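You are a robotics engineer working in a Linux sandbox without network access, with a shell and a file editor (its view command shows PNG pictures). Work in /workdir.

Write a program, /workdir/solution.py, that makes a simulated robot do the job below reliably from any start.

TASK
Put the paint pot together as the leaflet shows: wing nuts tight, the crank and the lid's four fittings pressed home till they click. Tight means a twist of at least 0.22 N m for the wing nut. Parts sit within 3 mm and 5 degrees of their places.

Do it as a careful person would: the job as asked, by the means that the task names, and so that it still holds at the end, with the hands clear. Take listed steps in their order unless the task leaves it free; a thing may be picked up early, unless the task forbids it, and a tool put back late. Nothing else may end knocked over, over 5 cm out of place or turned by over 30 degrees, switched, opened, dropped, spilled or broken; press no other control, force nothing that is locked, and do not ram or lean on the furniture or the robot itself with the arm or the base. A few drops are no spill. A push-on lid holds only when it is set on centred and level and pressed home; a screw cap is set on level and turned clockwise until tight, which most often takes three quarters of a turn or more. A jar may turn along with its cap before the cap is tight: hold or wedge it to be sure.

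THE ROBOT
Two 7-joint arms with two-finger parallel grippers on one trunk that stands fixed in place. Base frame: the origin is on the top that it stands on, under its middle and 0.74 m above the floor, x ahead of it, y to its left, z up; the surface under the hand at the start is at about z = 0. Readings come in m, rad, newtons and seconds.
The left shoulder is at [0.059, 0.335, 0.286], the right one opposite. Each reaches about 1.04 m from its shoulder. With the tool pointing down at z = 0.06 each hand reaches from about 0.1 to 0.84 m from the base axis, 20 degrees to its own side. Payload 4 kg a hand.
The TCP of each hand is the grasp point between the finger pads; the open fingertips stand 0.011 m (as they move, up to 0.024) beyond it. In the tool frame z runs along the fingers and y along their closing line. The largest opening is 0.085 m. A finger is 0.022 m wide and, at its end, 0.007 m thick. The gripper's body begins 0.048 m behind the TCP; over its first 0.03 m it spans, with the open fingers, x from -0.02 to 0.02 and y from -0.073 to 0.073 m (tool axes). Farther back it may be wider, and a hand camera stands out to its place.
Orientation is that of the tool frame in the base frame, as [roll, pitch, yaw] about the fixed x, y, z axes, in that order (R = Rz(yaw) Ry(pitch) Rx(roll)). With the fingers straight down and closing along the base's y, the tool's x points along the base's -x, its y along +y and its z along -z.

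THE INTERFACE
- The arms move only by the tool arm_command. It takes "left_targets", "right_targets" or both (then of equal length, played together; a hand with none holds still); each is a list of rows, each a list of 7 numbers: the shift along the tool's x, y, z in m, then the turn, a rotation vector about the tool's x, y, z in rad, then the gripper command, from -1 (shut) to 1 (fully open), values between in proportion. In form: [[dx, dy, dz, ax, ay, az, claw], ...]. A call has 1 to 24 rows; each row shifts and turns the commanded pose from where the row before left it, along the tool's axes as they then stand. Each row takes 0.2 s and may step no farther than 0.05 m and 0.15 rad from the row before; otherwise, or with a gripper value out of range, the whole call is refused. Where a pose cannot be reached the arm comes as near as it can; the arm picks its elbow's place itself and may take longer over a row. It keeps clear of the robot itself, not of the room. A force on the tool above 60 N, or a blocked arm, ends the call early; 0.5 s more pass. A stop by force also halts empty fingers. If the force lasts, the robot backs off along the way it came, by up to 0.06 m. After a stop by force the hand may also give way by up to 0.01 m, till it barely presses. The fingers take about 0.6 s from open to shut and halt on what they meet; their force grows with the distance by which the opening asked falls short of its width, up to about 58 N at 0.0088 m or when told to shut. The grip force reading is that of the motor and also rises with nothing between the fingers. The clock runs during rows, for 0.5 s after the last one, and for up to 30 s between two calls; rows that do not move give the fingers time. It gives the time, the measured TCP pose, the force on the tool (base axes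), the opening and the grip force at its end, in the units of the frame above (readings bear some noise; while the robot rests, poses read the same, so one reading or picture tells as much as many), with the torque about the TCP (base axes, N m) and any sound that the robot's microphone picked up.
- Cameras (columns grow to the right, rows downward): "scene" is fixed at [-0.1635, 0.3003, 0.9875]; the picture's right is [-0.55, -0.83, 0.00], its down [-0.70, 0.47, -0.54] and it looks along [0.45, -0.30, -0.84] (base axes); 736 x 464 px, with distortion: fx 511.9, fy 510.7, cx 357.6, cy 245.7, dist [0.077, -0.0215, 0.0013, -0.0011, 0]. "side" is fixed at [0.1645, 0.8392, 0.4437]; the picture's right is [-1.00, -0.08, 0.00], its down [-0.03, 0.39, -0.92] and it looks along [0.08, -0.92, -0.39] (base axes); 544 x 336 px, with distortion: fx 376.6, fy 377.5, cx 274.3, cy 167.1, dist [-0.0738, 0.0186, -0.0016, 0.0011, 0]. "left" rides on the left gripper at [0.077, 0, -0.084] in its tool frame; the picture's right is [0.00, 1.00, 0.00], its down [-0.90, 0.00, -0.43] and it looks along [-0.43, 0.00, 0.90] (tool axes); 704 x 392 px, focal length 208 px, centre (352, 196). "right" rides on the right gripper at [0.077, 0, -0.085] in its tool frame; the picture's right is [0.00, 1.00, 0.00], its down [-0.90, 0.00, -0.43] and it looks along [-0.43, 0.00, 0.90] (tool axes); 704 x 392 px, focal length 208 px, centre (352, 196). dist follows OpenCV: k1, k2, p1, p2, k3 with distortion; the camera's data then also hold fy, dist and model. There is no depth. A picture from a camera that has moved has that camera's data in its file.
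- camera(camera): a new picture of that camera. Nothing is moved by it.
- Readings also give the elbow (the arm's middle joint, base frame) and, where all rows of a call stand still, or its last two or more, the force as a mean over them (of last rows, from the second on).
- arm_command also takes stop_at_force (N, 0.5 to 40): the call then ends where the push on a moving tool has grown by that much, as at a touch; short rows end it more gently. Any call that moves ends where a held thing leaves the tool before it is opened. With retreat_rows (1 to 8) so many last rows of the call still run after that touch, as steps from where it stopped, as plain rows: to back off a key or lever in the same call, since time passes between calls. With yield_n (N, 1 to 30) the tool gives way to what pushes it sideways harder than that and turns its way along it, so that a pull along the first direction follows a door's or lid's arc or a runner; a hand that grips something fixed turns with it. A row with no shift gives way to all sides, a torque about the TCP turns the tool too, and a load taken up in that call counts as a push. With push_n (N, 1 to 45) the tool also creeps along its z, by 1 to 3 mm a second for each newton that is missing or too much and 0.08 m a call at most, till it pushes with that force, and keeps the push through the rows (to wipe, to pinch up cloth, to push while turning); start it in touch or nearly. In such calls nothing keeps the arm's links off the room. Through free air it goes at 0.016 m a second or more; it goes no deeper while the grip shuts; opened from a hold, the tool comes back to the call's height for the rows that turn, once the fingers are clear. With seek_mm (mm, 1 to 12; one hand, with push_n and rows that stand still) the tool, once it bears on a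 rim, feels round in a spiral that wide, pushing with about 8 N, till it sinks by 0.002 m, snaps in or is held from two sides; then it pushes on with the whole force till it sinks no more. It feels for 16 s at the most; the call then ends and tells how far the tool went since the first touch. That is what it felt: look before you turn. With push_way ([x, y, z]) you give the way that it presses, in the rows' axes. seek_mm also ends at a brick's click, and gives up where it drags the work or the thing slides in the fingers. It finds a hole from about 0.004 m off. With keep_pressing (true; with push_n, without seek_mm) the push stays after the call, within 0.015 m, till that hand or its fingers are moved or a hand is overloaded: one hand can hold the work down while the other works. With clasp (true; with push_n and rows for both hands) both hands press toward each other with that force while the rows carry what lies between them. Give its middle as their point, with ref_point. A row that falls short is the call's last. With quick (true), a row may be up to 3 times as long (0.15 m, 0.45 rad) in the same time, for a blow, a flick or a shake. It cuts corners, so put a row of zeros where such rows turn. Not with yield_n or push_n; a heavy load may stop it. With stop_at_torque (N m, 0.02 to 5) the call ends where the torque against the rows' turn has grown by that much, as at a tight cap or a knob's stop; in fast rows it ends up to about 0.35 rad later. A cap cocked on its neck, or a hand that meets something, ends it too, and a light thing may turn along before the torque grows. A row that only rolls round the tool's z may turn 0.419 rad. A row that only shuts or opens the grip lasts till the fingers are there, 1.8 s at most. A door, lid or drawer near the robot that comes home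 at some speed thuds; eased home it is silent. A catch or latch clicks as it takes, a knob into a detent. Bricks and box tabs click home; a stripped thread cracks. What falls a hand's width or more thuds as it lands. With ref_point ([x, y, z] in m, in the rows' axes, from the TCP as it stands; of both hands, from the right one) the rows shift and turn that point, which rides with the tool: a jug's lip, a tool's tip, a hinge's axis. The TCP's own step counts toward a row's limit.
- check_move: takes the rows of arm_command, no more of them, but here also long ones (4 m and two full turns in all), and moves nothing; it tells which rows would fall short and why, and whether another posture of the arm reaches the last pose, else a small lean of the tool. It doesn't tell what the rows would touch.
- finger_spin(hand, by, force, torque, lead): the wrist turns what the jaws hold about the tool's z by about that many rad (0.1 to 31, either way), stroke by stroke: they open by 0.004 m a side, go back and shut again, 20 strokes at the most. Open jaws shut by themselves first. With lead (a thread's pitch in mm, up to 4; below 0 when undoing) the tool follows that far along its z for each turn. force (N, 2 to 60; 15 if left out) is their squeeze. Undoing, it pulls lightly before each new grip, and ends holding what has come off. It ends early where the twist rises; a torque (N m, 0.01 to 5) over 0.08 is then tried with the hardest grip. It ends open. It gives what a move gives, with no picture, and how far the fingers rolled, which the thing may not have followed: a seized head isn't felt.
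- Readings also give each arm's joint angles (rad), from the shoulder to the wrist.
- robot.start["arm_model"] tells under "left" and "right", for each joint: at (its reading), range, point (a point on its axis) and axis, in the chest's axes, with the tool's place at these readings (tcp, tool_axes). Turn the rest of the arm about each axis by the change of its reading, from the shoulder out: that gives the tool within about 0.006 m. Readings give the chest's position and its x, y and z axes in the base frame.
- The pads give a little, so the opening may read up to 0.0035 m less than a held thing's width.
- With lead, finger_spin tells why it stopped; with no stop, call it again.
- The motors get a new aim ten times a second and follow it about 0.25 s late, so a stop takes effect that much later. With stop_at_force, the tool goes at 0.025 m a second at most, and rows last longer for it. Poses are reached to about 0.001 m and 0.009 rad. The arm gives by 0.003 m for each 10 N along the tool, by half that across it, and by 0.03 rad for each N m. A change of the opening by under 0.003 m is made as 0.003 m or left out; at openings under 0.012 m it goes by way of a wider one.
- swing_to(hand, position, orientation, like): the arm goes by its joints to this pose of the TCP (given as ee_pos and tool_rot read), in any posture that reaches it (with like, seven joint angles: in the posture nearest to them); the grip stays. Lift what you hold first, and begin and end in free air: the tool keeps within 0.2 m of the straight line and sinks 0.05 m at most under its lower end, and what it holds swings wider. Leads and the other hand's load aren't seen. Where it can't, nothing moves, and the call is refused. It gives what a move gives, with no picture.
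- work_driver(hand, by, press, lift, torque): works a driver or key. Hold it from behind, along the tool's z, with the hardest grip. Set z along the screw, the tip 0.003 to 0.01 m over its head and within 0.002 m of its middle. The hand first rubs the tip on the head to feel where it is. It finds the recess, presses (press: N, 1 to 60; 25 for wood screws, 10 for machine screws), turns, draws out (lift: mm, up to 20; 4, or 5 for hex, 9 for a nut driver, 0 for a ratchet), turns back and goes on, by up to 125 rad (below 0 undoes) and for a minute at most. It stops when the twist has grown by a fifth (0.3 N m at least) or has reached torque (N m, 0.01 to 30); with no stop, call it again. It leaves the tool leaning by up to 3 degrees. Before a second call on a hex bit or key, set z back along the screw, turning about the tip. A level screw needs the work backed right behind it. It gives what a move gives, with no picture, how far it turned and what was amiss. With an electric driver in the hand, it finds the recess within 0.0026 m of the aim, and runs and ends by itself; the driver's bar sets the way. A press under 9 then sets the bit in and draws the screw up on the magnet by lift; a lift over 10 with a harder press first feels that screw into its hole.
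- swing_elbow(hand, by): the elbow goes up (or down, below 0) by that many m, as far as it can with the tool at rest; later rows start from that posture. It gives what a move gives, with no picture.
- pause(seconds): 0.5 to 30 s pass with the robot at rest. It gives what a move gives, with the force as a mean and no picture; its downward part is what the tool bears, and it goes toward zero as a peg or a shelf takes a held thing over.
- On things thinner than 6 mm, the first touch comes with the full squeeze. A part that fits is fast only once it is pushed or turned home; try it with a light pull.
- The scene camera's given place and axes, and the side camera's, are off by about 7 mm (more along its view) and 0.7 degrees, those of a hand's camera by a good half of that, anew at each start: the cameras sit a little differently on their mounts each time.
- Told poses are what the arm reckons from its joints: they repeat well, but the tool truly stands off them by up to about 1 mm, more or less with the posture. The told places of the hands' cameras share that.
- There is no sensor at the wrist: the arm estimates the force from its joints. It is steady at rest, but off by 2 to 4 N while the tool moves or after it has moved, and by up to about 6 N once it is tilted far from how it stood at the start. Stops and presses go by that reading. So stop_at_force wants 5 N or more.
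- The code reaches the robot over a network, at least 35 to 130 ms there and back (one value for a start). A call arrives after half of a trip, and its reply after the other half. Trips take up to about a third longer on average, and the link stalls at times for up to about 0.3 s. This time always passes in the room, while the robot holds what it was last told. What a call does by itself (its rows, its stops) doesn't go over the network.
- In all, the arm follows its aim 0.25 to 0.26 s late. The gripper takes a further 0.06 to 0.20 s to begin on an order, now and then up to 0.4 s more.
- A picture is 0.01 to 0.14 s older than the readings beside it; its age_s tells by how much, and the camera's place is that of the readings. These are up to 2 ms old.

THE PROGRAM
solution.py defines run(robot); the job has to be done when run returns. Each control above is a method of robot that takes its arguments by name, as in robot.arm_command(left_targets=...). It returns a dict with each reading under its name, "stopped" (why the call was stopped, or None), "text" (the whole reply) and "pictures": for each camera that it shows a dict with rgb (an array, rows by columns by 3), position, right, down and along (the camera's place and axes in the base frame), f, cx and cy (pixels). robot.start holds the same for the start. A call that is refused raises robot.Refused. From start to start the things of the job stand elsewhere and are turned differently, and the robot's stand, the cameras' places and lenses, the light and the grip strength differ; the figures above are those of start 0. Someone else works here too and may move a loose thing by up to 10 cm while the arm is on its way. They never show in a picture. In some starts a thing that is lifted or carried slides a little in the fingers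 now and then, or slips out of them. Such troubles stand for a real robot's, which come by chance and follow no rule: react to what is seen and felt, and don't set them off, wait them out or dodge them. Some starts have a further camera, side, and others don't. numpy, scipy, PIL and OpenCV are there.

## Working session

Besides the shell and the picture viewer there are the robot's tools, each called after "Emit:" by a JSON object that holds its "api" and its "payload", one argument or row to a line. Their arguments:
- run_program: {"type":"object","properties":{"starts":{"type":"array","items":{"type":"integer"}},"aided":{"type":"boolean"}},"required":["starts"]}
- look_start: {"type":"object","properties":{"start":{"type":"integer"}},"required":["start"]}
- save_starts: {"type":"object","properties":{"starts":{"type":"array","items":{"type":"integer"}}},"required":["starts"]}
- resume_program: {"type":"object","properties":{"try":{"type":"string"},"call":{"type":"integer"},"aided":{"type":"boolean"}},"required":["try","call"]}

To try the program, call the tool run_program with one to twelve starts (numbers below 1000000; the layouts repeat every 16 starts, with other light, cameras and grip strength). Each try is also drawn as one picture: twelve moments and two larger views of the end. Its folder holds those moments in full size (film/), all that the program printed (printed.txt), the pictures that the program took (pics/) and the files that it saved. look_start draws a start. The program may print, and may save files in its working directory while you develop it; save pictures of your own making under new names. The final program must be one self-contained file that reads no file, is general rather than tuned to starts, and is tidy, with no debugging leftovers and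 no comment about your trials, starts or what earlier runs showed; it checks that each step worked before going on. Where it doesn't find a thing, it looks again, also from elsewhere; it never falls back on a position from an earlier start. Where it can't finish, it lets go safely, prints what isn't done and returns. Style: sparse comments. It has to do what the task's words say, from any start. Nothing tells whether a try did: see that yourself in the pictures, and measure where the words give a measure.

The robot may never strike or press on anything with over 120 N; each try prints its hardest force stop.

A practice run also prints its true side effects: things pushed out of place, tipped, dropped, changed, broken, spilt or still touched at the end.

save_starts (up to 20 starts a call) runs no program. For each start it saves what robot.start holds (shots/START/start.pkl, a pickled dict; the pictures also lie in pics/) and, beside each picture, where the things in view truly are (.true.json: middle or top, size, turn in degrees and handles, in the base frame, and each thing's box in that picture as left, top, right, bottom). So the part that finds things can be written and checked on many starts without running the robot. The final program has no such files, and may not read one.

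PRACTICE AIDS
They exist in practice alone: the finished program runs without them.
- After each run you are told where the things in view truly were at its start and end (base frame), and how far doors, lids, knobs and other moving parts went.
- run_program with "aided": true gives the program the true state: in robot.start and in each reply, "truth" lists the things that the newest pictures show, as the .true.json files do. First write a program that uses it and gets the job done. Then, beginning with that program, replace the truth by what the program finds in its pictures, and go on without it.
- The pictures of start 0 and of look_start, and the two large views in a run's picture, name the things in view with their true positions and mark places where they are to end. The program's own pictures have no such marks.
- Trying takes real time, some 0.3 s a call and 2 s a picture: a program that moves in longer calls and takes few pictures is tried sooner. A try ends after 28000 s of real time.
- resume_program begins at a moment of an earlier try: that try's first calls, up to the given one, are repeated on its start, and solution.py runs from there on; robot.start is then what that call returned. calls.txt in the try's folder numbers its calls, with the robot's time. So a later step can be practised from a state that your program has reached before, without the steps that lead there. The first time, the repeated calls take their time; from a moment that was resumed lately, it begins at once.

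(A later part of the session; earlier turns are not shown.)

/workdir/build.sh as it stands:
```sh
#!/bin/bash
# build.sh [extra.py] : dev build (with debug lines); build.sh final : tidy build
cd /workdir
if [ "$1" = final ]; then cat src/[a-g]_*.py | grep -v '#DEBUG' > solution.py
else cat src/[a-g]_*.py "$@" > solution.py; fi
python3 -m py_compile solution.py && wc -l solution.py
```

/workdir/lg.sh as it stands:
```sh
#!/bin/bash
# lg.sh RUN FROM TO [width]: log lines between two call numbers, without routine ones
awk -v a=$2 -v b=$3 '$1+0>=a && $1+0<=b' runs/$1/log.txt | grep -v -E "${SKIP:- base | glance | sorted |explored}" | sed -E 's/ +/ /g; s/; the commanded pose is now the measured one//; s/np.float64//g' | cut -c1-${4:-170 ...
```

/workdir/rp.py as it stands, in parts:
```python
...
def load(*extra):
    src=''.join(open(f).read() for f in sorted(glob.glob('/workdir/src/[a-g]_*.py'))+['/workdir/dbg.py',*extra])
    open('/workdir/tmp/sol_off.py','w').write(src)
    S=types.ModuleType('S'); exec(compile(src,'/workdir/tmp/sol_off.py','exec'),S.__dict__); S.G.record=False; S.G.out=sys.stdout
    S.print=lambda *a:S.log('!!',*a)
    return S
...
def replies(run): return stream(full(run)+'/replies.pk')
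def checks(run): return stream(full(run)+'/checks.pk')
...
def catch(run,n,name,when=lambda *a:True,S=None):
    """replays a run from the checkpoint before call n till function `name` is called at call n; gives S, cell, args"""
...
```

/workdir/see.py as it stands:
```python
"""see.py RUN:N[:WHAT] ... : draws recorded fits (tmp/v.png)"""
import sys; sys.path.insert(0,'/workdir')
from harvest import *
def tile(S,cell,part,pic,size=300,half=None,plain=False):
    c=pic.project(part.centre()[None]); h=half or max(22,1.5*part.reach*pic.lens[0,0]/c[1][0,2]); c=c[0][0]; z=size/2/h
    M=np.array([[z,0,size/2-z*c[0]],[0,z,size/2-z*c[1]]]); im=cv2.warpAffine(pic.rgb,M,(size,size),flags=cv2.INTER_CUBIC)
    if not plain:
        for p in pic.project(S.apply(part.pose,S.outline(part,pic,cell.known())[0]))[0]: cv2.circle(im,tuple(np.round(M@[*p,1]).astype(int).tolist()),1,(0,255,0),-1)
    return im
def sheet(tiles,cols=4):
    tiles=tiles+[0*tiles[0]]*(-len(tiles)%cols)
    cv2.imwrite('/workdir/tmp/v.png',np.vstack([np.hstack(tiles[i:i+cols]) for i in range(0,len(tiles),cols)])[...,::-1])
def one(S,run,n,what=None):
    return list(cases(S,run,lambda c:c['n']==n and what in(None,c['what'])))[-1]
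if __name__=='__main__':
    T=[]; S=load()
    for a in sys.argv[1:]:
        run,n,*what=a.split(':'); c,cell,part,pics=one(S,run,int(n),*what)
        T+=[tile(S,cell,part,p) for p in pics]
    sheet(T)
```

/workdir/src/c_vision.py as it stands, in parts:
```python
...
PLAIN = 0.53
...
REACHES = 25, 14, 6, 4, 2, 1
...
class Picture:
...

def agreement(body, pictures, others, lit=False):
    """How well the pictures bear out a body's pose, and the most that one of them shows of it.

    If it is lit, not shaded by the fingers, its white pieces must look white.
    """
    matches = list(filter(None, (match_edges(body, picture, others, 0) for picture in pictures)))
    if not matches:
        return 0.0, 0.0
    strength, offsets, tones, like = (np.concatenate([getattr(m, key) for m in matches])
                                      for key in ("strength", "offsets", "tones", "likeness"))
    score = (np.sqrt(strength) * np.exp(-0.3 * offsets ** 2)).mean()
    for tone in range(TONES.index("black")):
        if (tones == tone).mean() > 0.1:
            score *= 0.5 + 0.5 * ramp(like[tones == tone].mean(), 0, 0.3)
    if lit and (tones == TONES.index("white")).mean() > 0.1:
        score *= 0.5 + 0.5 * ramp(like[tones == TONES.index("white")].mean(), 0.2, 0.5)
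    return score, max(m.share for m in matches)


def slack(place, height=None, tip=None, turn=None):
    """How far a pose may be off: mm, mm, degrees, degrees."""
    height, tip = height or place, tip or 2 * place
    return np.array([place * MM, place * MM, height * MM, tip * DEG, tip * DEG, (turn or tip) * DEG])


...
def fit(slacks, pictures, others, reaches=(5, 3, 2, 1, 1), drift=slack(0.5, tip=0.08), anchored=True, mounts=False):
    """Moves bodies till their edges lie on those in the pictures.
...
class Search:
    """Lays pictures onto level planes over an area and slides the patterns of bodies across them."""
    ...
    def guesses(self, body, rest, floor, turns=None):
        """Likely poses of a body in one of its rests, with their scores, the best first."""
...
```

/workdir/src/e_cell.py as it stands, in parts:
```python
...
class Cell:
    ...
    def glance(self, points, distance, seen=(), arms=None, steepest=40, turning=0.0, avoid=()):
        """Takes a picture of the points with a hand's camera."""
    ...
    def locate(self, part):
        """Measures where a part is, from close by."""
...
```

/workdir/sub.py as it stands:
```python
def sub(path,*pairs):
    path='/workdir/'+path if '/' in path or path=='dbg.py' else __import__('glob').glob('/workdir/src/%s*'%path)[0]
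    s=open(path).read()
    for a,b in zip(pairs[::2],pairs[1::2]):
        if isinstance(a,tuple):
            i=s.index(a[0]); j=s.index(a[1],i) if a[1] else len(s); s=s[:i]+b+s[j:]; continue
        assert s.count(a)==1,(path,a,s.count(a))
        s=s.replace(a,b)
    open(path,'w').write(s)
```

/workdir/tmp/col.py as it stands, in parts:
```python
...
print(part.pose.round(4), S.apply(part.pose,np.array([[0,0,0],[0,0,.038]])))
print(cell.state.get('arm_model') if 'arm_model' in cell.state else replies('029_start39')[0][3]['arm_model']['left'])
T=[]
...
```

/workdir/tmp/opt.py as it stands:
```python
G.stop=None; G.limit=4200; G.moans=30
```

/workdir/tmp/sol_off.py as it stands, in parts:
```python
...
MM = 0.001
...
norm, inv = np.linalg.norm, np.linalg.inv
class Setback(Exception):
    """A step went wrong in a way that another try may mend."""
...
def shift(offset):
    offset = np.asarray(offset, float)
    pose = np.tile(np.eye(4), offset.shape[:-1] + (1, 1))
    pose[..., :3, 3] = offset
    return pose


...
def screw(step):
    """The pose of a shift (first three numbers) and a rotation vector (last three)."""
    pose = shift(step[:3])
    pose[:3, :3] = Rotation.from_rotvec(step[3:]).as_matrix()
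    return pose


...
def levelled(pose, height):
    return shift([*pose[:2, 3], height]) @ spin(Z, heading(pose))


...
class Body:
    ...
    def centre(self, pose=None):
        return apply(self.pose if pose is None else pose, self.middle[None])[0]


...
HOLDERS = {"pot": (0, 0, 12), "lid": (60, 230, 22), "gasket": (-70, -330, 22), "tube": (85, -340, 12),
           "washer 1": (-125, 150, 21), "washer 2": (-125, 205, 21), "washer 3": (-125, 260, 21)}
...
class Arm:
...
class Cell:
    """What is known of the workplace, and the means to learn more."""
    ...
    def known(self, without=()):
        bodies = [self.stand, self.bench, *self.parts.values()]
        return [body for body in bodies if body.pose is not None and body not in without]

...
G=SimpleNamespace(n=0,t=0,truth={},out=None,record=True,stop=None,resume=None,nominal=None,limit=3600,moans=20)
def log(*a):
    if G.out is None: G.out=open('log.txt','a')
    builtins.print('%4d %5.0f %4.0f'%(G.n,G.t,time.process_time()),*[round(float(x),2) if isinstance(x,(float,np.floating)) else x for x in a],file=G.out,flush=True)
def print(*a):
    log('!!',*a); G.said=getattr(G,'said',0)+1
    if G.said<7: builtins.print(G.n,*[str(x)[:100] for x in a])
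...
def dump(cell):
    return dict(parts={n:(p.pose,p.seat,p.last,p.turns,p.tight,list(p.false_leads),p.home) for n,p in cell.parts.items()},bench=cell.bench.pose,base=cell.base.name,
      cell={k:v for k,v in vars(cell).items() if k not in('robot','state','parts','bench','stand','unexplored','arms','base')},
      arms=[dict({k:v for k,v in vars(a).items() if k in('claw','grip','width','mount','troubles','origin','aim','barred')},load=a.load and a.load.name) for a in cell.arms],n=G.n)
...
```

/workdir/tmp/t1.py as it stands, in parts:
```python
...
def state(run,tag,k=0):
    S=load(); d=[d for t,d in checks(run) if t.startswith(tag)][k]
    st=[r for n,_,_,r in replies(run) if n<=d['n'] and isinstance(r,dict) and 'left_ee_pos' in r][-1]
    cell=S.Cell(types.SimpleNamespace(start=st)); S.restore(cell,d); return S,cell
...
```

```bash
cd /workdir && SKIP='xxx' ./lg.sh 037_start83 0 46 130; python3 - <<'EOF'
import sys; sys.path.insert(0,'/workdir')
from rp import *
np.set_printoptions(precision=1,suppress=True,linewidth=200)
for r in sorted(glob.glob('runs/03[57]_*')):
    d=checks(r)[0][1]
    print(r[-11:],*[a['mount']/np.repeat([1e-3,np.pi/180],3) for a in d['arms']])
EOF
```

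```text
 20 54 2 bench [ 0.3246 -0.1485 0. ] 0.36
 20 54 5 sorted pot [ 0.324 -0.147 0.078] 0.52 err [ 4.4 -2.5 -0.1] tilt 1/0
 20 54 10 sorted lid [0.372 0.085 0.036] 0.55 err [-8. 0.2 -4.4] tilt 1/0
 20 54 10 sorted gasket [ 0.256 -0.478 0.027] 0.88 err [ 6.2 -3.4 1.6] tilt 0/0
 20 54 12 sorted liner [ 0.356 -0.325 0.061] 0.71 err [ 4.8 -2.9 0.2] tilt 0/0
 20 54 14 sorted washer 1 [0.199 0.002 0.024] 0.67 err [ 4.3 -3. 0.5] tilt 11/0
 20 54 14 sorted washer 2 [0.199 0.057 0.023] 0.62 err [ 4. -2.6 0.3] tilt 13/0
 20 54 14 sorted washer 3 [0.199 0.112 0.024] 0.59 err [ 4.4 -2.9 0.8] tilt 11/0
 20 54 32 sorted stirrer [ 0.166 -0.121 0.089] 0.56 err [ 4.7 -2.8 -0.1] tilt 1/0
 20 54 32 sorted tube [ 0.408 -0.487 0.072] 0.74 err [ 3. -2. -0.2] tilt 3/0
 20 54 32 sorted coupler [0.4 0.299 0.021] 0.57 err [-10.4 0.7 -0.2] tilt 84/90
 20 54 32 sorted valve [0.27 0.021 0.02 ] 0.48 err [ 3.7 -2.8 0.1] tilt 81/86
 20 54 32 sorted gauge [0.186 0.246 0.034] 0.63 err [-9.4 -0.2 1.8] tilt 3/0
 20 54 32 sorted crank [0.439 0.211 0.02 ] 0.51 err [-10.3 0.7 -0.7] tilt 92/90
 20 54 32 sorted nut 1 [ 0.113 -0.042 0.006] 0.71 err [ 2.9 -3.1 -1.6] tilt 89/90
 20 54 32 sorted nut 2 [ 0.138 -0.231 0.005] 0.69 err [ 4.8 -3.7 -1.6] tilt 114/115
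 20 54 32 sorted nut 3 [0.286 0.316 0.021] 0.64 err [-9.5 -0.5 1. ] tilt 89/90
 23 90 32 glance right cost 1.8 dist 0.21
 26 97 33 glance right cost 4.5 dist 0.21
 29 102 33 glance right cost 9.1 dist 0.21
 32 116 33 glance right cost 10.5 dist 0.21
 36 124 34 glance left cost 1.7 dist 0.21
 39 129 34 glance left cost 4.6 dist 0.21
 42 136 34 glance left cost 9.2 dist 0.21
 45 147 35 glance left cost 10.3 dist 0.21
 46 147 37 turn studs -29 max 0.35 median 0.17
 46 147 39 explored pot [ 0.325 -0.147 0.074] 0.48 err [ 4.6 -2.3 -4.1] tilt 1/0
 46 147 39 explored lid [0.375 0.085 0.035] 0.41 err [-5.3 0.2 -5. ] tilt 0/0
 46 147 39 explored liner [ 0.356 -0.324 0.059] 0.56 err [ 4.9 -2.1 -2.4] tilt 1/0
 46 147 39 explored stirrer [ 0.165 -0.122 0.087] 0.48 err [ 3.5 -3.7 -2. ] tilt 1/0
 46 147 39 explored gasket [ 0.256 -0.479 0.023] 0.68 err [ 6.2 -4.1 -2.4] tilt 0/0
 46 147 39 explored tube [ 0.408 -0.487 0.072] 0.55 err [ 3.1 -1.8 -0.5] tilt 4/0
 46 147 39 explored coupler [0.403 0.299 0.02 ] 0.57 err [-7.3 1.2 -0.6] tilt 84/90
 46 147 39 explored valve [0.269 0.021 0.019] 0.48 err [ 2.9 -3.4 -1.1] tilt 84/86
 46 147 39 explored gauge [0.187 0.246 0.032] 0.51 err [-8.1 -0.3 -0.4] tilt 8/0
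 46 147 39 explored crank [0.442 0.213 0.019] 0.56 err [-6.9 2.6 -2. ] tilt 91/90
 46 147 39 explored washer 1 [0.199 0.001 0.021] 0.57 err [ 3.9 -3.6 -1.6] tilt 10/0
 46 147 40 explored nut 1 [ 0.113 -0.044 0.005] 0.68 err [ 3.2 -4.5 -3. ] tilt 88/90
 46 147 40 explored washer 2 [0.198 0.056 0.021] 0.51 err [ 3.3 -3.8 -1.5] tilt 13/0
 46 147 40 explored nut 2 [ 0.138 -0.231 0.003] 0.63 err [ 5.4 -3.9 -3.8] tilt 113/115
 46 147 40 explored washer 3 [0.198 0.11 0.023] 0.48 err [ 3.2 -4.5 -0.4] tilt 10/0
 46 147 40 explored nut 3 [0.288 0.318 0.019] 0.61 err [-6.5 1.7 -0.7] tilt 89/90
 46 147 40 == CHECK liner 0
035_start50 [-1.7 -1.3 -1.9  0.  -0.1 -0.2] [ 0.3  5.5 -2.3  0.1  0.3  0.2]
035_start51 [ 2.1  1.8  6.5 -0.1  0.3 -0.3] [ 0.2  4.2  5.6 -0.2 -0.2 -0.3]
035_start53 [-1.1 -0.5  6.  -0.4  0.1 -0.1] [-0.3  1.1 -2.  -0.1  0.3  0.1]
035_start57 [-1.8  0.9  1.2 -0.3 -0.4  0.3] [-2.3 -2.2 -1.5  0.6 -0.2 -0. ]
035_start59 [-4.2  0.9 -4.8 -0.1 -0.3 -0.1] [-3.2 -4.4 -3.4 -0.   0.1 -0. ]
035_start62 [-1.6 -1.6  4.5 -0.  -0.  -0.2] [-0.1  5.5 -2.2  0.   0.4  0.2]
035_start64 [ 1.7  2.2  2.9  0.1 -0.1  0.4] [-1.3 -1.2 -0.6  0.4 -0.2  0.1]
035_start65 [ 2.2  1.8  1.   0.2  0.2 -0. ] [-1.9  1.4 -5.   0.2  0.1 -0. ]
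035_start68 [ 2.6  3.2  3.4  0.4 -0.1 -0.1] [ 3.8  1.2  2.  -0.  -0.2  0.2]
035_start70 [-1.4 -1.9 -0.9  0.4  0.3 -0.2] [ 4.6  0.8 -1.6  0.1  0.4  0.1]
035_start72 [-3.2 -1.5 -1.8 -0.3  0.3  0.3] [  2.    2.1 -12.3   0.1  -0.1   0.5]
035_start77 [ 2.4  2.   4.4  0.2 -0.2  0. ] [-1.4 -0.7 -1.1  0.1 -0.3  0.2]
037_start80 [-0.8 -0.6 -8.1 -0.  -0.3 -0. ] [ 2.2  1.4  4.7 -0.2  0.2  0.3]
037_start81 [ 0.2  0.6  2.7  0.3  0.4 -0. ] [-0.  -1.1 -4.9  0.1  0.2 -0.3]
037_start82 [-1.3  2.7 -5.   0.1  0.7  0.1] [-0.3  2.3 -2.8 -0.4 -0.1  0.1]
037_start83 [-1.5 -3.4  0.7  0.   0.4  0. ] [-3.4 -0.8  5.6 -0.4  1.  -0.4]
037_start84 [ 0.1  4.4  1.9 -0.3  0.   0.1] [ 1.6  3.9 -2.5  0.1 -0.1  0.2]
037_start85 [ 3.3 -0.1  5.1 -0.3  0.2 -0.2] [3.8 0.3 6.  0.1 0.1 0. ]
037_start86 [ 0.1  3.2  0.  -0.  -0.2  0.1] [0.6 2.  2.3 0.3 0.2 0.1]
037_start87 [-3.4  6.6  1.7 -0.3  0.  -0.2] [-2.5  2.4 -1.7  0.1 -0.1  0.3]
037_start88 [ 0.7  2.8 -4.3 -0.2 -0.2  0.4] [ 1.3 -1.4  5.2 -0.1 -0.2 -0.4]
037_start89 [-2.9 -3.1 -6.9 -0.2  0.1  0. ] [-0.3  0.4 -0.9 -0.1 -0.1 -0. ]
037_start90 [-0.   2.3  0.  -0.7 -0.1  0.1] [ 0.1  1.3 -2.8 -0.1 -0.2 -0.1]
037_start91 [-3.3  1.2  3.9  0.1 -0.1  0.3] [ 0.   1.8  1.7 -0.1  0.   0.4]
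```

```bash
cd /workdir && cat > tmp/cal.py <<'EOF'
"""saves the calibration inputs of runs: tmp/cal/RUN.pk"""
import sys; sys.path.insert(0,'/workdir')
from see import *
import io
os.makedirs('tmp/cal',exist_ok=True)
for run in sys.argv[1:]:
    run=os.path.basename(run)
    if os.path.exists('tmp/cal/%s.pk'%run): continue
    S0=own(run); P=[]; op=S0.Arm.picture
    def picture(arm):
        p=op(arm); P.append(p); return p
    S0.Arm.picture=picture
    S0,cell0,a=catch(run,5,'Cell.by_studs',S=S0)
    use=a[2]
    pickle.dump(dict(pics=[(p.arm.name,p.n,p.spheres,p.told,p.lens) for p in use],truth=S0.G.truth,state={k:v for k,v in cell0.state.items() if k not in('pictures','truth')},
       poses={n:p.pose for n,p in cell0.parts.items()},bench=cell0.bench.pose,mounts=[a.mount for a in cell0.arms],final=[a['mount'] for a in checks(run)[0][1]['arms']],model=replies(run)[0][3]['arm_model']),open('tmp/cal/%s.pk'%run,'wb'))
    print(run,len(use),flush=True)
EOF
(timeout 575 python3 tmp/cal.py runs/037_* > tmp/o1 2>&1 &
timeout 575 python3 tmp/cal.py runs/035_* > tmp/o2 2>&1; wait); cat tmp/o1 tmp/o2 | tr '\n' ' '; grep -h "explored lid" runs/03[2-7]_*/log.txt | awk '{print $0}' | sed -E 's/.*\] ([0-9.]+) err/\1/' | sort | head -12
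```

```text
037_start80 16 037_start81 16 037_start82 16 037_start83 16 037_start84 16 037_start85 16 037_start86 16 037_start87 16 037_start88 16 037_start89 16 037_start90 16 037_start91 16 035_start50 16 035_start51 16 035_start53 16 035_start57 16 035_start59 16 035_start62 16 035_start64 16 035_start65 16 035_start68 16 035_start70 16 035_start72 16 035_start77 16 0.41 [-5.3  0.2 -5. ] tilt 0/0
0.67 [ 0.2 -0.4 -0.4] tilt 0/0
0.68 [ 0.6 -0.1 -1. ] tilt 0/0
0.68 [0.5 0.  0. ] tilt 0/0
0.7 [ 0.1 -0.5 -0.7] tilt 0/0
0.7 [-0.2 -0.1 -0.1] tilt 0/0
0.7 [0.1 0.3 0.1] tilt 0/0
0.71 [-0.2  0.2  0.5] tilt 0/0
0.71 [-0.2  0.2 -0.7] tilt 0/0
0.72 [-0.1  0.2  0.2] tilt 0/0
0.72 [-0.2 -0.3 -0.6] tilt 0/0
0.73 [ 0.1  0.4 -0.3] tilt 0/0
```

```bash
cd /workdir && cat > tmp/calib.py <<'EOF'
import sys; sys.path.insert(0,'/workdir')
from see import *
import io,time
np.set_printoptions(precision=2,suppress=True,linewidth=220)
U=np.repeat([1e-3,np.pi/180],3)
def get(S,run):
    d=pickle.load(open('tmp/cal/%s.pk'%run,'rb')); R={n:r for n,nm,_,r in replies(run) if nm=='camera'}
    cell=S.Cell(types.SimpleNamespace(start=dict(d['state'],arm_model=d['model']))); S.G.truth=d['truth']; P=[]
    for h,n,sp,told,lens in d['pics']:
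        p=S.Picture(cell.arms[h=='right'],dict(R[n]['pictures'][h],rgb=rgb(run,n)),sp); p.spheres=sp; P.append(p)
    return d,cell,P[:-8],P[-8:]
def put(d,cell):
    cell.bench.pose=d['bench']; cell.unexplored=[]
    for n,p in d['poses'].items(): cell.parts[n].pose=p
    for a,m in zip(cell.arms,d['mounts']): a.mount=m
EOF
cat > tmp/q.py <<'EOF'
exec(open('tmp/calib.py').read())
S=load(); S.G.out=io.StringIO()
d,cell,pics,close=get(S,'037_start83'); put(d,cell); lid,pot=cell.parts['lid'],cell.parts['pot']
print([m/U for m in d['mounts']])
T=[tile(S,cell,lid,p,half=130) for p in close]
for k in range(6):
    S.fit({lid: S.slack(5, 1, 0.5, 3), pot: S.slack(5, 1, 0.2, 2)}, close, cell.known(), (8, 5, 3, 2, 1, 1), mounts=True)
    print([a.mount/U for a in cell.arms],lid.centre()*1000,np.array([S.agreement(lid,[p],cell.known())[0] for p in close]))
sheet(T)
EOF
python3 tmp/q.py
```

```text
[array([-1.3507, -0.5107, -2.0183,  0.1486, -0.2422, -0.3518]), array([-1.1719,  1.6257,  1.46  , -0.1494,  0.4598, -0.2539])]
[array([ 0.2351, -3.268 ,  0.7151, -0.0047,  0.1045, -0.3221]), array([-3.3873, -0.9387,  6.0053, -0.3629,  0.8492, -0.2126])] [374.8895  85.2524  34.9699] [0.2262 0.1797 0.2637 0.9126 0.2302 0.9279 0.1852 0.231 ]
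[array([ 3.6617, -1.0406, -1.181 , -0.2205,  0.4025,  0.2427]), array([ 2.2199,  3.3699,  4.5504, -0.1569,  0.3568, -0.0014])] [380.1174  85.4896  37.5472] [0.9266 0.9185 0.8351 0.9116 0.9453 0.9324 0.8042 0.9282]
[array([ 3.5374, -0.805 , -1.8822, -0.2104,  0.3681,  0.3823]), array([ 2.3802,  3.8195,  3.8849, -0.1082,  0.3185,  0.1287])] [380.208   85.3507  38.2981] [0.9332 0.9255 0.8388 0.9147 0.9439 0.9329 0.8118 0.9266]
[array([ 3.4724, -0.7373, -2.2051, -0.2125,  0.3569,  0.4388]), array([ 2.3978,  3.8715,  3.564 , -0.1179,  0.3116,  0.1859])] [380.2229  85.2893  38.6312] [0.9295 0.924  0.8365 0.914  0.9483 0.932  0.8113 0.9219]
[array([ 3.4844, -0.728 , -2.3798, -0.2197,  0.3416,  0.4623]), array([ 2.4308,  3.8884,  3.4015, -0.1244,  0.3056,  0.2034])] [380.231   85.2581  38.7998] [0.93   0.9254 0.835  0.9129 0.9451 0.9305 0.813  0.927 ]
[array([ 3.4945, -0.7289, -2.4694, -0.2248,  0.3357,  0.4655]), array([ 2.439 ,  3.8999,  3.3142, -0.1277,  0.3058,  0.2077])] [380.2328  85.2454  38.886 ] [0.9304 0.9252 0.8371 0.913  0.9448 0.929  0.813  0.927 ]
```

View /workdir/tmp/v.png

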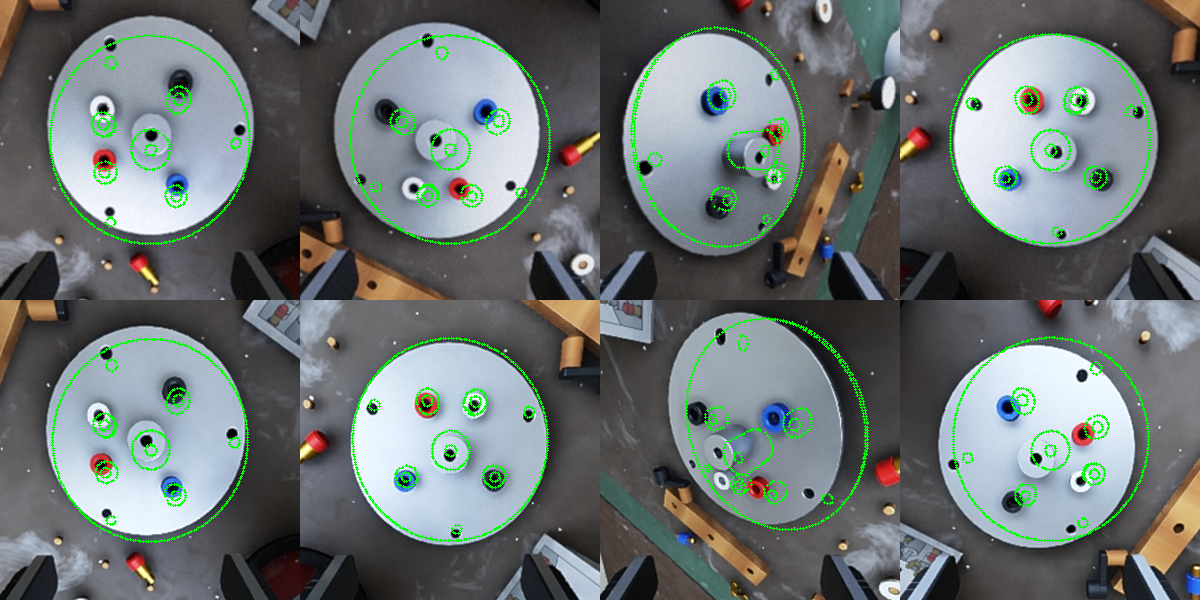

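```bash
cd /workdir && cat > tmp/q.py <<'EOF'
exec(open('tmp/calib.py').read())
S=load(); S.G.out=io.StringIO(); rng=np.random.default_rng(1); norm=np.linalg.norm
for f in sorted(glob.glob('tmp/cal/%s*.pk'%sys.argv[1])):
    run=os.path.basename(f)[:-3]
    d,cell,pics,close=get(S,run); lid,pot=cell.parts['lid'],cell.parts['pot']; T=np.array(d['truth']['lid'][0]['centre'])
    out=[]
    for mode,bad in(('old',0),('new',0),('new',1),('new',1),('new',1)):
        put(d,cell); t=time.time()
        if bad:
            for a in cell.arms: a.mount=a.mount+rng.normal(size=6)*S.slack(5,tip=0.5)
            lid.pose=S.shift(rng.normal(size=3)*[0.008,0.008,0.004])@lid.pose
        sl={lid: S.slack(5, 1, 0.5, 3), pot: S.slack(5, 1, 0.2, 2)}
        if mode=='old': S.fit(sl, close, cell.known(), (8, 5, 3, 2, 1, 1), mounts=True); n=1
        else:
            for n in range(1,5):
                S.fit({lid:S.slack(10,3,0.5,3)}, close, cell.known(), S.REACHES, mounts=True)
                if min(S.agreement(lid,[p],cell.known())[0] for p in close)>0.55: break
            S.fit(sl, close, cell.known(), (5, 3, 2, 1, 1), mounts=True)
        ag=min(S.agreement(lid,[p],cell.known())[0] for p in close)
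        out.append('%s n%d %.2f %s'%(mode,n,ag,((lid.centre()-T)*1000).round(1)) if not bad else 'n%d %.2f %.1f'%(n,ag,norm(lid.centre()-T)*1000))
    print(run[-7:],*out,sep=' | ',flush=True)
EOF
(timeout 575 python3 tmp/q.py 037 > tmp/o1 2>&1 &
timeout 575 python3 tmp/q.py 035 > tmp/o2 2>&1; wait); cat tmp/o1 tmp/o2
```

```text
start80 | old n1 0.83 [-0.2 -0.2  0.6] | new n1 0.83 [-0.4 -0.2  0.9] | n1 0.83 1.0 | n1 0.83 1.1 | n1 0.83 1.0
start81 | old n1 0.78 [ 0.4 -0.  -0.1] | new n1 0.78 [ 0.4 -0.   0. ] | n1 0.78 0.4 | n1 0.78 0.4 | n1 0.78 0.4
start82 | old n1 0.78 [-0.1  0.3 -0.9] | new n1 0.78 [-0.2  0.1  0.1] | n1 0.78 0.4 | n1 0.78 0.3 | n1 0.78 0.3
start83 | old n1 0.18 [-5.1  0.3 -5. ] | new n1 0.81 [ 0.3  0.2 -0.6] | n1 0.81 0.8 | n1 0.81 0.5 | n1 0.81 0.7
start84 | old n1 0.82 [-0.2 -0.3 -0.6] | new n1 0.82 [-0.2 -0.3 -0.5] | n2 0.82 0.6 | n1 0.82 0.6 | n1 0.82 0.6
start85 | old n1 0.84 [ 0.5 -0.   0.2] | new n1 0.84 [0.6 0.  0. ] | n1 0.85 0.6 | n1 0.84 0.6 | n1 0.84 0.6
start86 | old n1 0.77 [-0.2 -0.1 -0. ] | new n1 0.78 [-0.2 -0.  -0.2] | n1 0.77 0.2 | n1 0.77 0.2 | n1 0.78 0.2
start87 | old n1 0.80 [ 0.4  0.1 -1.5] | new n1 0.80 [ 0.3 -0.3 -0.3] | n1 0.80 0.5 | n1 0.80 0.5 | n1 0.80 0.5
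start88 | old n1 0.82 [ 1.1 -0.1  0.3] | new n1 0.81 [ 1.1 -0.1  0.3] | n1 0.82 1.1 | n1 0.81 1.1 | n1 0.81 1.1
start89 | old n1 0.81 [-0.2  0.8 -0.3] | new n1 0.81 [-0.2  0.8 -0.2] | n1 0.81 0.8 | n1 0.81 0.8 | n1 0.81 0.8
start90 | old n1 0.80 [ 0.2 -0.4 -0.4] | new n1 0.81 [ 0.2 -0.5 -0.2] | n1 0.80 0.6 | n1 0.81 0.6 | n1 0.81 0.6
start91 | old n1 0.80 [-0.7  0.4 -0.3] | new n1 0.80 [-0.7  0.5 -0.3] | n1 0.81 0.9 | n2 0.80 0.9 | n2 0.80 0.9
start50 | old n1 0.78 [-0.6  0.2 -0.7] | new n1 0.78 [-0.7  0.2 -0.6] | n1 0.78 1.0 | n1 0.78 0.9 | n1 0.78 1.0
start51 | old n1 0.86 [-0.6 -0.1  0.5] | new n1 0.86 [-0.5 -0.1  0.2] | n1 0.86 0.6 | n1 0.85 0.6 | n1 0.86 0.6
start53 | old n1 0.84 [ 0.3 -0.3 -0.1] | new n1 0.84 [ 0.3 -0.3 -0. ] | n1 0.84 0.4 | n1 0.84 0.4 | n1 0.84 0.4
start57 | old n1 0.81 [0.2 0.4 0.4] | new n1 0.82 [0.2 0.4 0.3] | n1 0.82 0.5 | n1 0.82 0.6 | n1 0.82 0.6
start59 | old n1 0.81 [-0.8 -0.3  0.4] | new n1 0.82 [-0.9 -0.5  1. ] | n1 0.81 1.5 | n1 0.82 1.4 | n1 0.81 1.3
start62 | old n1 0.80 [-0.2 -0.1 -0.8] | new n1 0.80 [-0.2 -0.1 -0.8] | n1 0.80 0.8 | n1 0.80 0.8 | n1 0.80 0.9
start64 | old n1 0.80 [-0.6 -0.1  0.7] | new n1 0.79 [-0.6 -0.1  0.6] | n1 0.80 0.9 | n1 0.80 0.9 | n1 0.80 0.9
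start65 | old n1 0.79 [0.1 0.3 0.1] | new n1 0.78 [0.1 0.2 0.3] | n1 0.78 0.4 | n1 0.78 0.4 | n1 0.78 0.3
start68 | old n1 0.83 [ 0.6 -0.2  0.2] | new n1 0.82 [ 0.6 -0.2  0.2] | n1 0.82 0.7 | n1 0.82 0.7 | n1 0.82 0.7
start70 | old n1 0.81 [ 0.2 -0.9  0.5] | new n1 0.81 [ 0.2 -0.9  0.6] | n1 0.81 1.1 | n1 0.81 1.1 | n1 0.81 1.2
start72 | old n1 0.79 [-0.5  0.5 -0.4] | new n1 0.78 [-0.5  0.3 -0. ] | n1 0.79 0.6 | n1 0.79 0.6 | n1 0.79 0.6
start77 | old n1 0.80 [ 0.1 -0.4  0.2] | new n1 0.79 [ 0.1 -0.3 -0. ] | n1 0.79 0.5 | n2 0.78 0.3 | n1 0.79 0.3
```

```bash
cd /workdir && cat > tmp/q.py <<'EOF'
exec(open('tmp/calib.py').read())
S=load(); S.G.out=io.StringIO(); norm=np.linalg.norm; MM=1e-3
for f in sorted(glob.glob('tmp/cal/%s*.pk'%sys.argv[1])):
    run=os.path.basename(f)[:-3]
    d,cell,pics,close=get(S,run); bench,lid,pot=cell.bench,cell.parts['lid'],cell.parts['pot']; T=np.array(d['truth']['lid'][0]['centre'])
    put(d,cell)
    for _ in range(2): S.fit({lid:S.slack(10,3,0.5,3)}, close, cell.known(), S.REACHES, mounts=True)
    true=[a.mount for a in cell.arms]
    def err(): return [norm((S.screw(a.mount)-S.screw(t))@[0,0,0.33,1])*1000 for a,t in zip(cell.arms,true)]
    for a in cell.arms: a.mount=np.zeros(6)
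    for p in pics: p.nudge=np.zeros(6)
    g=S.Search(pics, (0.0, -0.66), (0.62, 0.5), [cell.stand]).guesses(bench, 0, 0.0, [0.0]); out=['raw %.0f %.0f'%tuple(err())]
    for passes in ([(8,5,3,2,1)],[(14,8,5,3,2,1)],[(14,8,5,3,2,1)]*2,[(25,14,8,5,3,2,1)]*2):
        for a in cell.arms: a.mount=np.zeros(6)
        for p in cell.parts.values(): p.pose=None
        bench.pose=g[0][1]; S.fit({bench: S.slack(5, 0.5, 0.1, 1)}, pics, [])
        for name, place in S.HOLDERS.items(): cell.parts[name].pose = bench.pose @ S.shift(np.array(place) * MM)
        sl = {bench: S.slack(5, 0.5, 0.1, 1), lid: S.slack(5, 1, 0.5, 3), pot: S.slack(5, 0.5, 0.1, 1)}
        for r in passes: S.fit(sl, pics, cell.known(), r, mounts=True)
        bench.pose=S.levelled(bench.pose,0.0)
        out.append('%.1f %.1f b%.2f l%.2f'%(*err(),S.agreement(bench,pics,[])[0],S.agreement(lid,pics,[])[0]))
    print(run[-7:],*out,sep=' | ',flush=True)
EOF
(timeout 575 python3 tmp/q.py 037 > tmp/o1 2>&1 &
timeout 575 python3 tmp/q.py 035 > tmp/o2 2>&1; wait); cat tmp/o1 tmp/o2
```

```text
start80 | raw 9 6 | 3.6 2.0 b0.53 l0.74 | 3.2 1.0 b0.54 l0.76 | 2.8 0.9 b0.54 l0.76 | 2.8 0.9 b0.54 l0.76
start81 | raw 4 6 | 1.2 1.8 b0.48 l0.70 | 1.3 1.6 b0.48 l0.70 | 1.9 1.6 b0.47 l0.70 | 1.8 1.4 b0.47 l0.71
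start82 | raw 7 6 | 4.6 2.6 b0.50 l0.69 | 3.2 2.7 b0.52 l0.71 | 3.3 2.7 b0.52 l0.71 | 3.4 2.8 b0.51 l0.71
start83 | raw 6 7 | 8.7 4.0 b0.36 l0.41 | 2.3 2.1 b0.47 l0.56 | 1.5 1.5 b0.51 l0.71 | 1.5 1.8 b0.51 l0.71
start84 | raw 6 5 | 2.0 1.5 b0.49 l0.67 | 1.4 0.9 b0.50 l0.68 | 1.8 0.8 b0.50 l0.67 | 1.9 0.8 b0.49 l0.68
start85 | raw 7 8 | 0.9 1.4 b0.51 l0.77 | 0.9 1.1 b0.53 l0.80 | 1.1 1.4 b0.53 l0.79 | 1.1 1.4 b0.53 l0.79
start86 | raw 4 3 | 1.4 1.3 b0.50 l0.73 | 0.7 1.3 b0.50 l0.73 | 0.5 1.4 b0.50 l0.73 | 0.4 1.4 b0.50 l0.73
start87 | raw 9 5 | 7.8 2.5 b0.43 l0.42 | 1.3 2.4 b0.53 l0.76 | 1.5 2.1 b0.53 l0.77 | 1.5 2.1 b0.53 l0.77
start88 | raw 6 5 | 1.0 1.2 b0.53 l0.78 | 1.3 1.8 b0.53 l0.78 | 1.5 1.9 b0.53 l0.78 | 1.5 1.9 b0.53 l0.78
start89 | raw 7 2 | 0.7 1.3 b0.54 l0.76 | 0.7 1.3 b0.55 l0.76 | 0.8 1.2 b0.54 l0.75 | 0.8 1.2 b0.54 l0.75
start90 | raw 6 4 | 1.7 3.3 b0.52 l0.76 | 1.6 3.4 b0.52 l0.76 | 2.0 3.6 b0.52 l0.76 | 2.1 3.6 b0.52 l0.76
start91 | raw 5 3 | 1.6 0.9 b0.50 l0.73 | 1.9 0.8 b0.50 l0.73 | 2.1 1.2 b0.50 l0.73 | 2.0 1.2 b0.50 l0.73
start50 | raw 4 6 | 1.3 2.2 b0.51 l0.73 | 1.2 2.2 b0.51 l0.73 | 1.5 2.4 b0.51 l0.73 | 1.5 2.4 b0.51 l0.73
start51 | raw 8 8 | 2.8 1.9 b0.46 l0.72 | 1.4 2.0 b0.53 l0.75 | 0.7 1.2 b0.53 l0.75 | 0.7 1.2 b0.53 l0.75
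start53 | raw 6 3 | 1.6 0.7 b0.55 l0.74 | 1.4 0.7 b0.55 l0.74 | 1.8 0.7 b0.55 l0.74 | 1.8 0.7 b0.55 l0.74
start57 | raw 4 6 | 0.4 1.7 b0.54 l0.78 | 0.4 1.7 b0.54 l0.78 | 1.2 1.6 b0.54 l0.79 | 1.2 1.6 b0.54 l0.79
start59 | raw 8 6 | 3.0 2.5 b0.50 l0.72 | 3.1 2.5 b0.49 l0.72 | 3.2 2.0 b0.50 l0.72 | 3.2 2.0 b0.50 l0.72
start62 | raw 5 6 | 3.0 1.5 b0.50 l0.72 | 3.3 1.5 b0.50 l0.72 | 2.8 1.3 b0.49 l0.72 | 2.8 1.3 b0.50 l0.72
start64 | raw 3 4 | 1.7 1.7 b0.49 l0.74 | 1.7 1.6 b0.50 l0.74 | 1.7 1.0 b0.49 l0.74 | 1.7 1.0 b0.50 l0.74
start65 | raw 3 6 | 3.0 1.7 b0.48 l0.70 | 3.0 1.6 b0.48 l0.69 | 3.6 1.3 b0.48 l0.69 | 3.5 1.2 b0.48 l0.70
start68 | raw 4 4 | 1.7 1.2 b0.50 l0.73 | 1.8 1.1 b0.50 l0.73 | 1.8 0.8 b0.50 l0.73 | 1.8 0.8 b0.50 l0.73
start70 | raw 4 7 | 2.1 2.2 b0.52 l0.75 | 2.0 1.7 b0.52 l0.75 | 1.0 1.0 b0.52 l0.76 | 1.0 1.0 b0.52 l0.75
start72 | raw 3 13 | 2.0 2.9 b0.48 l0.73 | 1.9 2.7 b0.50 l0.74 | 1.5 2.2 b0.50 l0.74 | 1.5 2.2 b0.50 l0.74
start77 | raw 5 3 | 1.3 2.1 b0.52 l0.75 | 1.3 2.2 b0.51 l0.75 | 1.9 1.9 b0.51 l0.75 | 1.9 1.9 b0.51 l0.75
```

```bash
cd /workdir && cat > tmp/e4.py <<'EOF'
import sys; sys.path.insert(0,'/workdir')
from sub import sub
sub('e_cell','''        fit(slacks, pictures, self.known(), (8, 5, 3, 2, 1), mounts=True)
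        bench.pose = levelled''','''        for _ in range(2):
            fit(slacks, pictures, self.known(), (14, 8, 5, 3, 2, 1), mounts=True)
        bench.pose = levelled''',
'''    def explore(self):''','''    def calibrate(self):
        """Finds how the cameras sit on the hands, till close pictures of the lid all agree; returns these."""
        lid = self.parts["lid"]
        for _ in range(3):
            pictures, earlier = [], [lid.pose] + [arm.mount for arm in self.arms]
            for arm in self.arms[::-1]:
                seen = []
                for _ in range(4):
                    seen.append(self.glance(lid.centre()[None], 0.21, seen, [arm], turning=4))
                pictures += seen
            for _ in range(4):
                fit({lid: slack(10, 3, 0.5, 3)}, pictures, self.known(), REACHES, mounts=True)
                log("calibrate", np.round([agreement(lid, [picture], self.known())[0] for picture in pictures], 2))  #DEBUG
                if min(agreement(lid, [picture], self.known())[0] for picture in pictures) > PLAIN:
                    return pictures
            lid.pose, self.arms[0].mount, self.arms[1].mount = earlier
            self.locate(lid)
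        raise Setback("the cameras don't agree on the lid")

    def explore(self):''',
'''        close = []
        for arm in self.arms[::-1]:
            seen = []
            for _ in range(4):
                seen.append(self.glance(lid.centre()[None], 0.21, seen, [arm], turning=4))
            close += seen
''','''        close = self.calibrate()
''')
EOF
python3 tmp/e4.py && sed -n '/def explore/,/def by_studs/p' src/e_cell.py; for r in runs/037_*; do [ $r != runs/037_start83 ] && grep -H -E '!!' $r/log.txt | sed 's/runs.037_start//; s/.log.txt//; s/  */ /g' | cut -c1-110; done
```

```text
    def explore(self):
        """Finds the board and the parts, and how the cameras sit on the hands."""
        bench, lid, pot = self.bench, self.parts["lid"], self.parts["pot"]
        for arm in self.arms:
            arm.open_to(0.085)
        for jitter in (0, 0.05, 0.08):
            pictures = self.survey(jitter)
            if self.find_bench(pictures):
                break
        else:
            raise Setback("the board wasn't found")
        for jitter in (0.05, 0):
            self.take_stock(list(self.parts.values()), pictures)
            tall = [self.parts[name] for name in ("liner", "stirrer", "tube")]
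            if not jitter or all(part.pose is not None and agreement(part, pictures, [])[0] > 0.42 for part in tall):
                break
            pictures = self.survey(jitter)
        self.unexplored = []
        for part in (pot, lid):
            if part.pose is None:
                self.locate(part)
        close = self.calibrate()
        pot.pose = self.by_studs(pot.pose, pictures + close)
        slacks = {lid: slack(5, 1, 0.5, 3), pot: slack(5, 1, 0.2, 2)}
        fit(slacks, close, self.known(), (8, 5, 3, 2, 1, 1), mounts=True)
        fit({bench: slack(5, 0.5, 0.1, 1)}, pictures, self.known())
        bench.pose = levelled(bench.pose, 0.0)
        for part in self.known([self.stand, bench, lid]):
            fit({part: slack(4, 2, 0.1 / part.reach)}, pictures, self.known())
        for part in self.known([self.stand, bench]):  #DEBUG
            report(self, part, "explored", agreement(part, pictures, self.known())[0])  #DEBUG

    def by_studs(self, pose, pictures):
80: 140 304 50 !! gasket: the gasket slipped out of the fingers
80: 394 702 99 !! nut 1: the nut 1 slipped out of the fingers
80: 574 1250 125 !! nut 3: the fingers missed the nut 3
84: 496 1125 116 !! nut 3: the nut 3 slipped out of the fingers
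85: 103 236 39 !! stirrer: the stirrer slipped out of the fingers
85: 176 362 58 !! gasket: the gasket slipped out of the fingers
85:1018 2132 177 !! crank: the crank slipped out of the fingers
85:1050 2197 187 !! crank: the crank slipped out of the fingers
86: 761 1726 152 !! valve: the valve isn't where it was
88: 73 184 36 !! liner: the liner slipped out of the fingers
88: 326 619 106 !! washer 2: the washer 2 sat badly in the fingers
88: 334 632 111 !! washer 2: no grasp reaches the washer 2
89: 108 263 53 !! stirrer: the stirrer isn't where it was
89: 128 311 69 !! stirrer: no free way for the left arm
89: 136 323 69 !! stirrer: the stirrer sat badly in the fingers
89: 487 1023 146 !! nut 2: the nut 2 slipped out of the fingers
89: 771 1810 174 !! coupler: no free way for the right arm
90: 65 173 38 !! liner: the liner slipped out of the fingers
90: 393 753 152 !! nut 1: the nut 1 slipped out of the fingers
91: 477 1068 116 !! nut 3: the nut 3 slipped out of the fingers
91: 796 1837 169 !! valve: the valve slipped out of the fingers
```

```bash
cd /workdir && (timeout 500 python3 tmp/cal.py runs/034_start{48,49,52,54,55,56} > tmp/o1 2>&1 &
timeout 500 python3 tmp/cal.py runs/034_start{58,60,61,63} > tmp/o2 2>&1; wait); cat > tmp/q.py <<'EOF'
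exec(open('tmp/calib.py').read())
S=load(); norm=np.linalg.norm; MM=1e-3
for run in sys.argv[1:]:
    S.G.out=io.StringIO()
    d,cell,pics,close=get(S,run); L=list(close)
    cell.survey=lambda j=0:pics; cell.glance=lambda *a,**k:L.pop(0)
    for a in cell.arms: a.open_to=lambda g:0
    cell.explore(); lines=S.G.out.getvalue().split('\n')
    E={n:min(norm(p.centre()-t['centre']) for t in d['truth'][p.kind])*1000 for n,p in cell.parts.items() if p.pose is not None and p.kind in d['truth']}
    print(run,[l.split(']')[-1].strip() for l in lines if ' bench ' in l],[l.split('calibrate')[1] for l in lines if 'calibrate' in l],'missing',[n for n,p in cell.parts.items() if p.pose is None],'err med %.1f max %.1f'%(np.median(list(E.values())),max(E.values())),max(E,key=E.get),flush=True)
EOF
(timeout 400 python3 tmp/q.py 037_start83 037_start87 034_start55 034_start61 034_start48 > tmp/o1 2>&1 &
timeout 400 python3 tmp/q.py 034_start49 034_start56 034_start60 035_start72 037_start89 > tmp/o2 2>&1; wait); cat tmp/o1 tmp/o2
```

```text
037_start83 ['0.51'] [' [0.93 0.93 0.83 0.92 0.95 0.93 0.81 0.93]'] missing [] err med 1.0 max 3.1 gasket
037_start87 ['0.53'] [' [0.93 0.93 0.84 0.82 0.92 0.92 0.91 0.81]'] missing [] err med 0.9 max 1.9 gauge
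034_start55 ['0.55'] [' [0.92 0.93 0.82 0.81 0.93 0.92 0.92 0.84]'] missing [] err med 1.2 max 3.1 gauge
034_start61 ['0.54'] [' [0.93 0.93 0.82 0.82 0.94 0.93 0.93 0.82]'] missing [] err med 1.2 max 1.5 gauge
034_start48 ['0.5'] [' [0.93 0.93 0.82 0.94 0.92 0.93 0.91 0.87]'] missing [] err med 0.6 max 1.4 washer 1
034_start49 ['0.48'] [' [0.91 0.9  0.91 0.79 0.92 0.9  0.9  0.81]'] missing [] err med 0.9 max 2.7 gauge
034_start56 ['0.48'] [' [0.93 0.93 0.83 0.83 0.9  0.89 0.89 0.78]'] missing [] err med 1.3 max 4.4 gauge
034_start60 ['0.52'] [' [0.92 0.92 0.82 0.82 0.91 0.91 0.9  0.8 ]'] missing [] err med 1.3 max 2.5 valve
035_start72 ['0.5'] [' [0.93 0.93 0.81 0.81 0.9  0.9  0.89 0.78]'] missing [] err med 1.2 max 2.9 stirrer
037_start89 ['0.54'] [' [0.93 0.92 0.93 0.85 0.93 0.94 0.81 0.92]'] missing [] err med 1.4 max 5.1 crank
```

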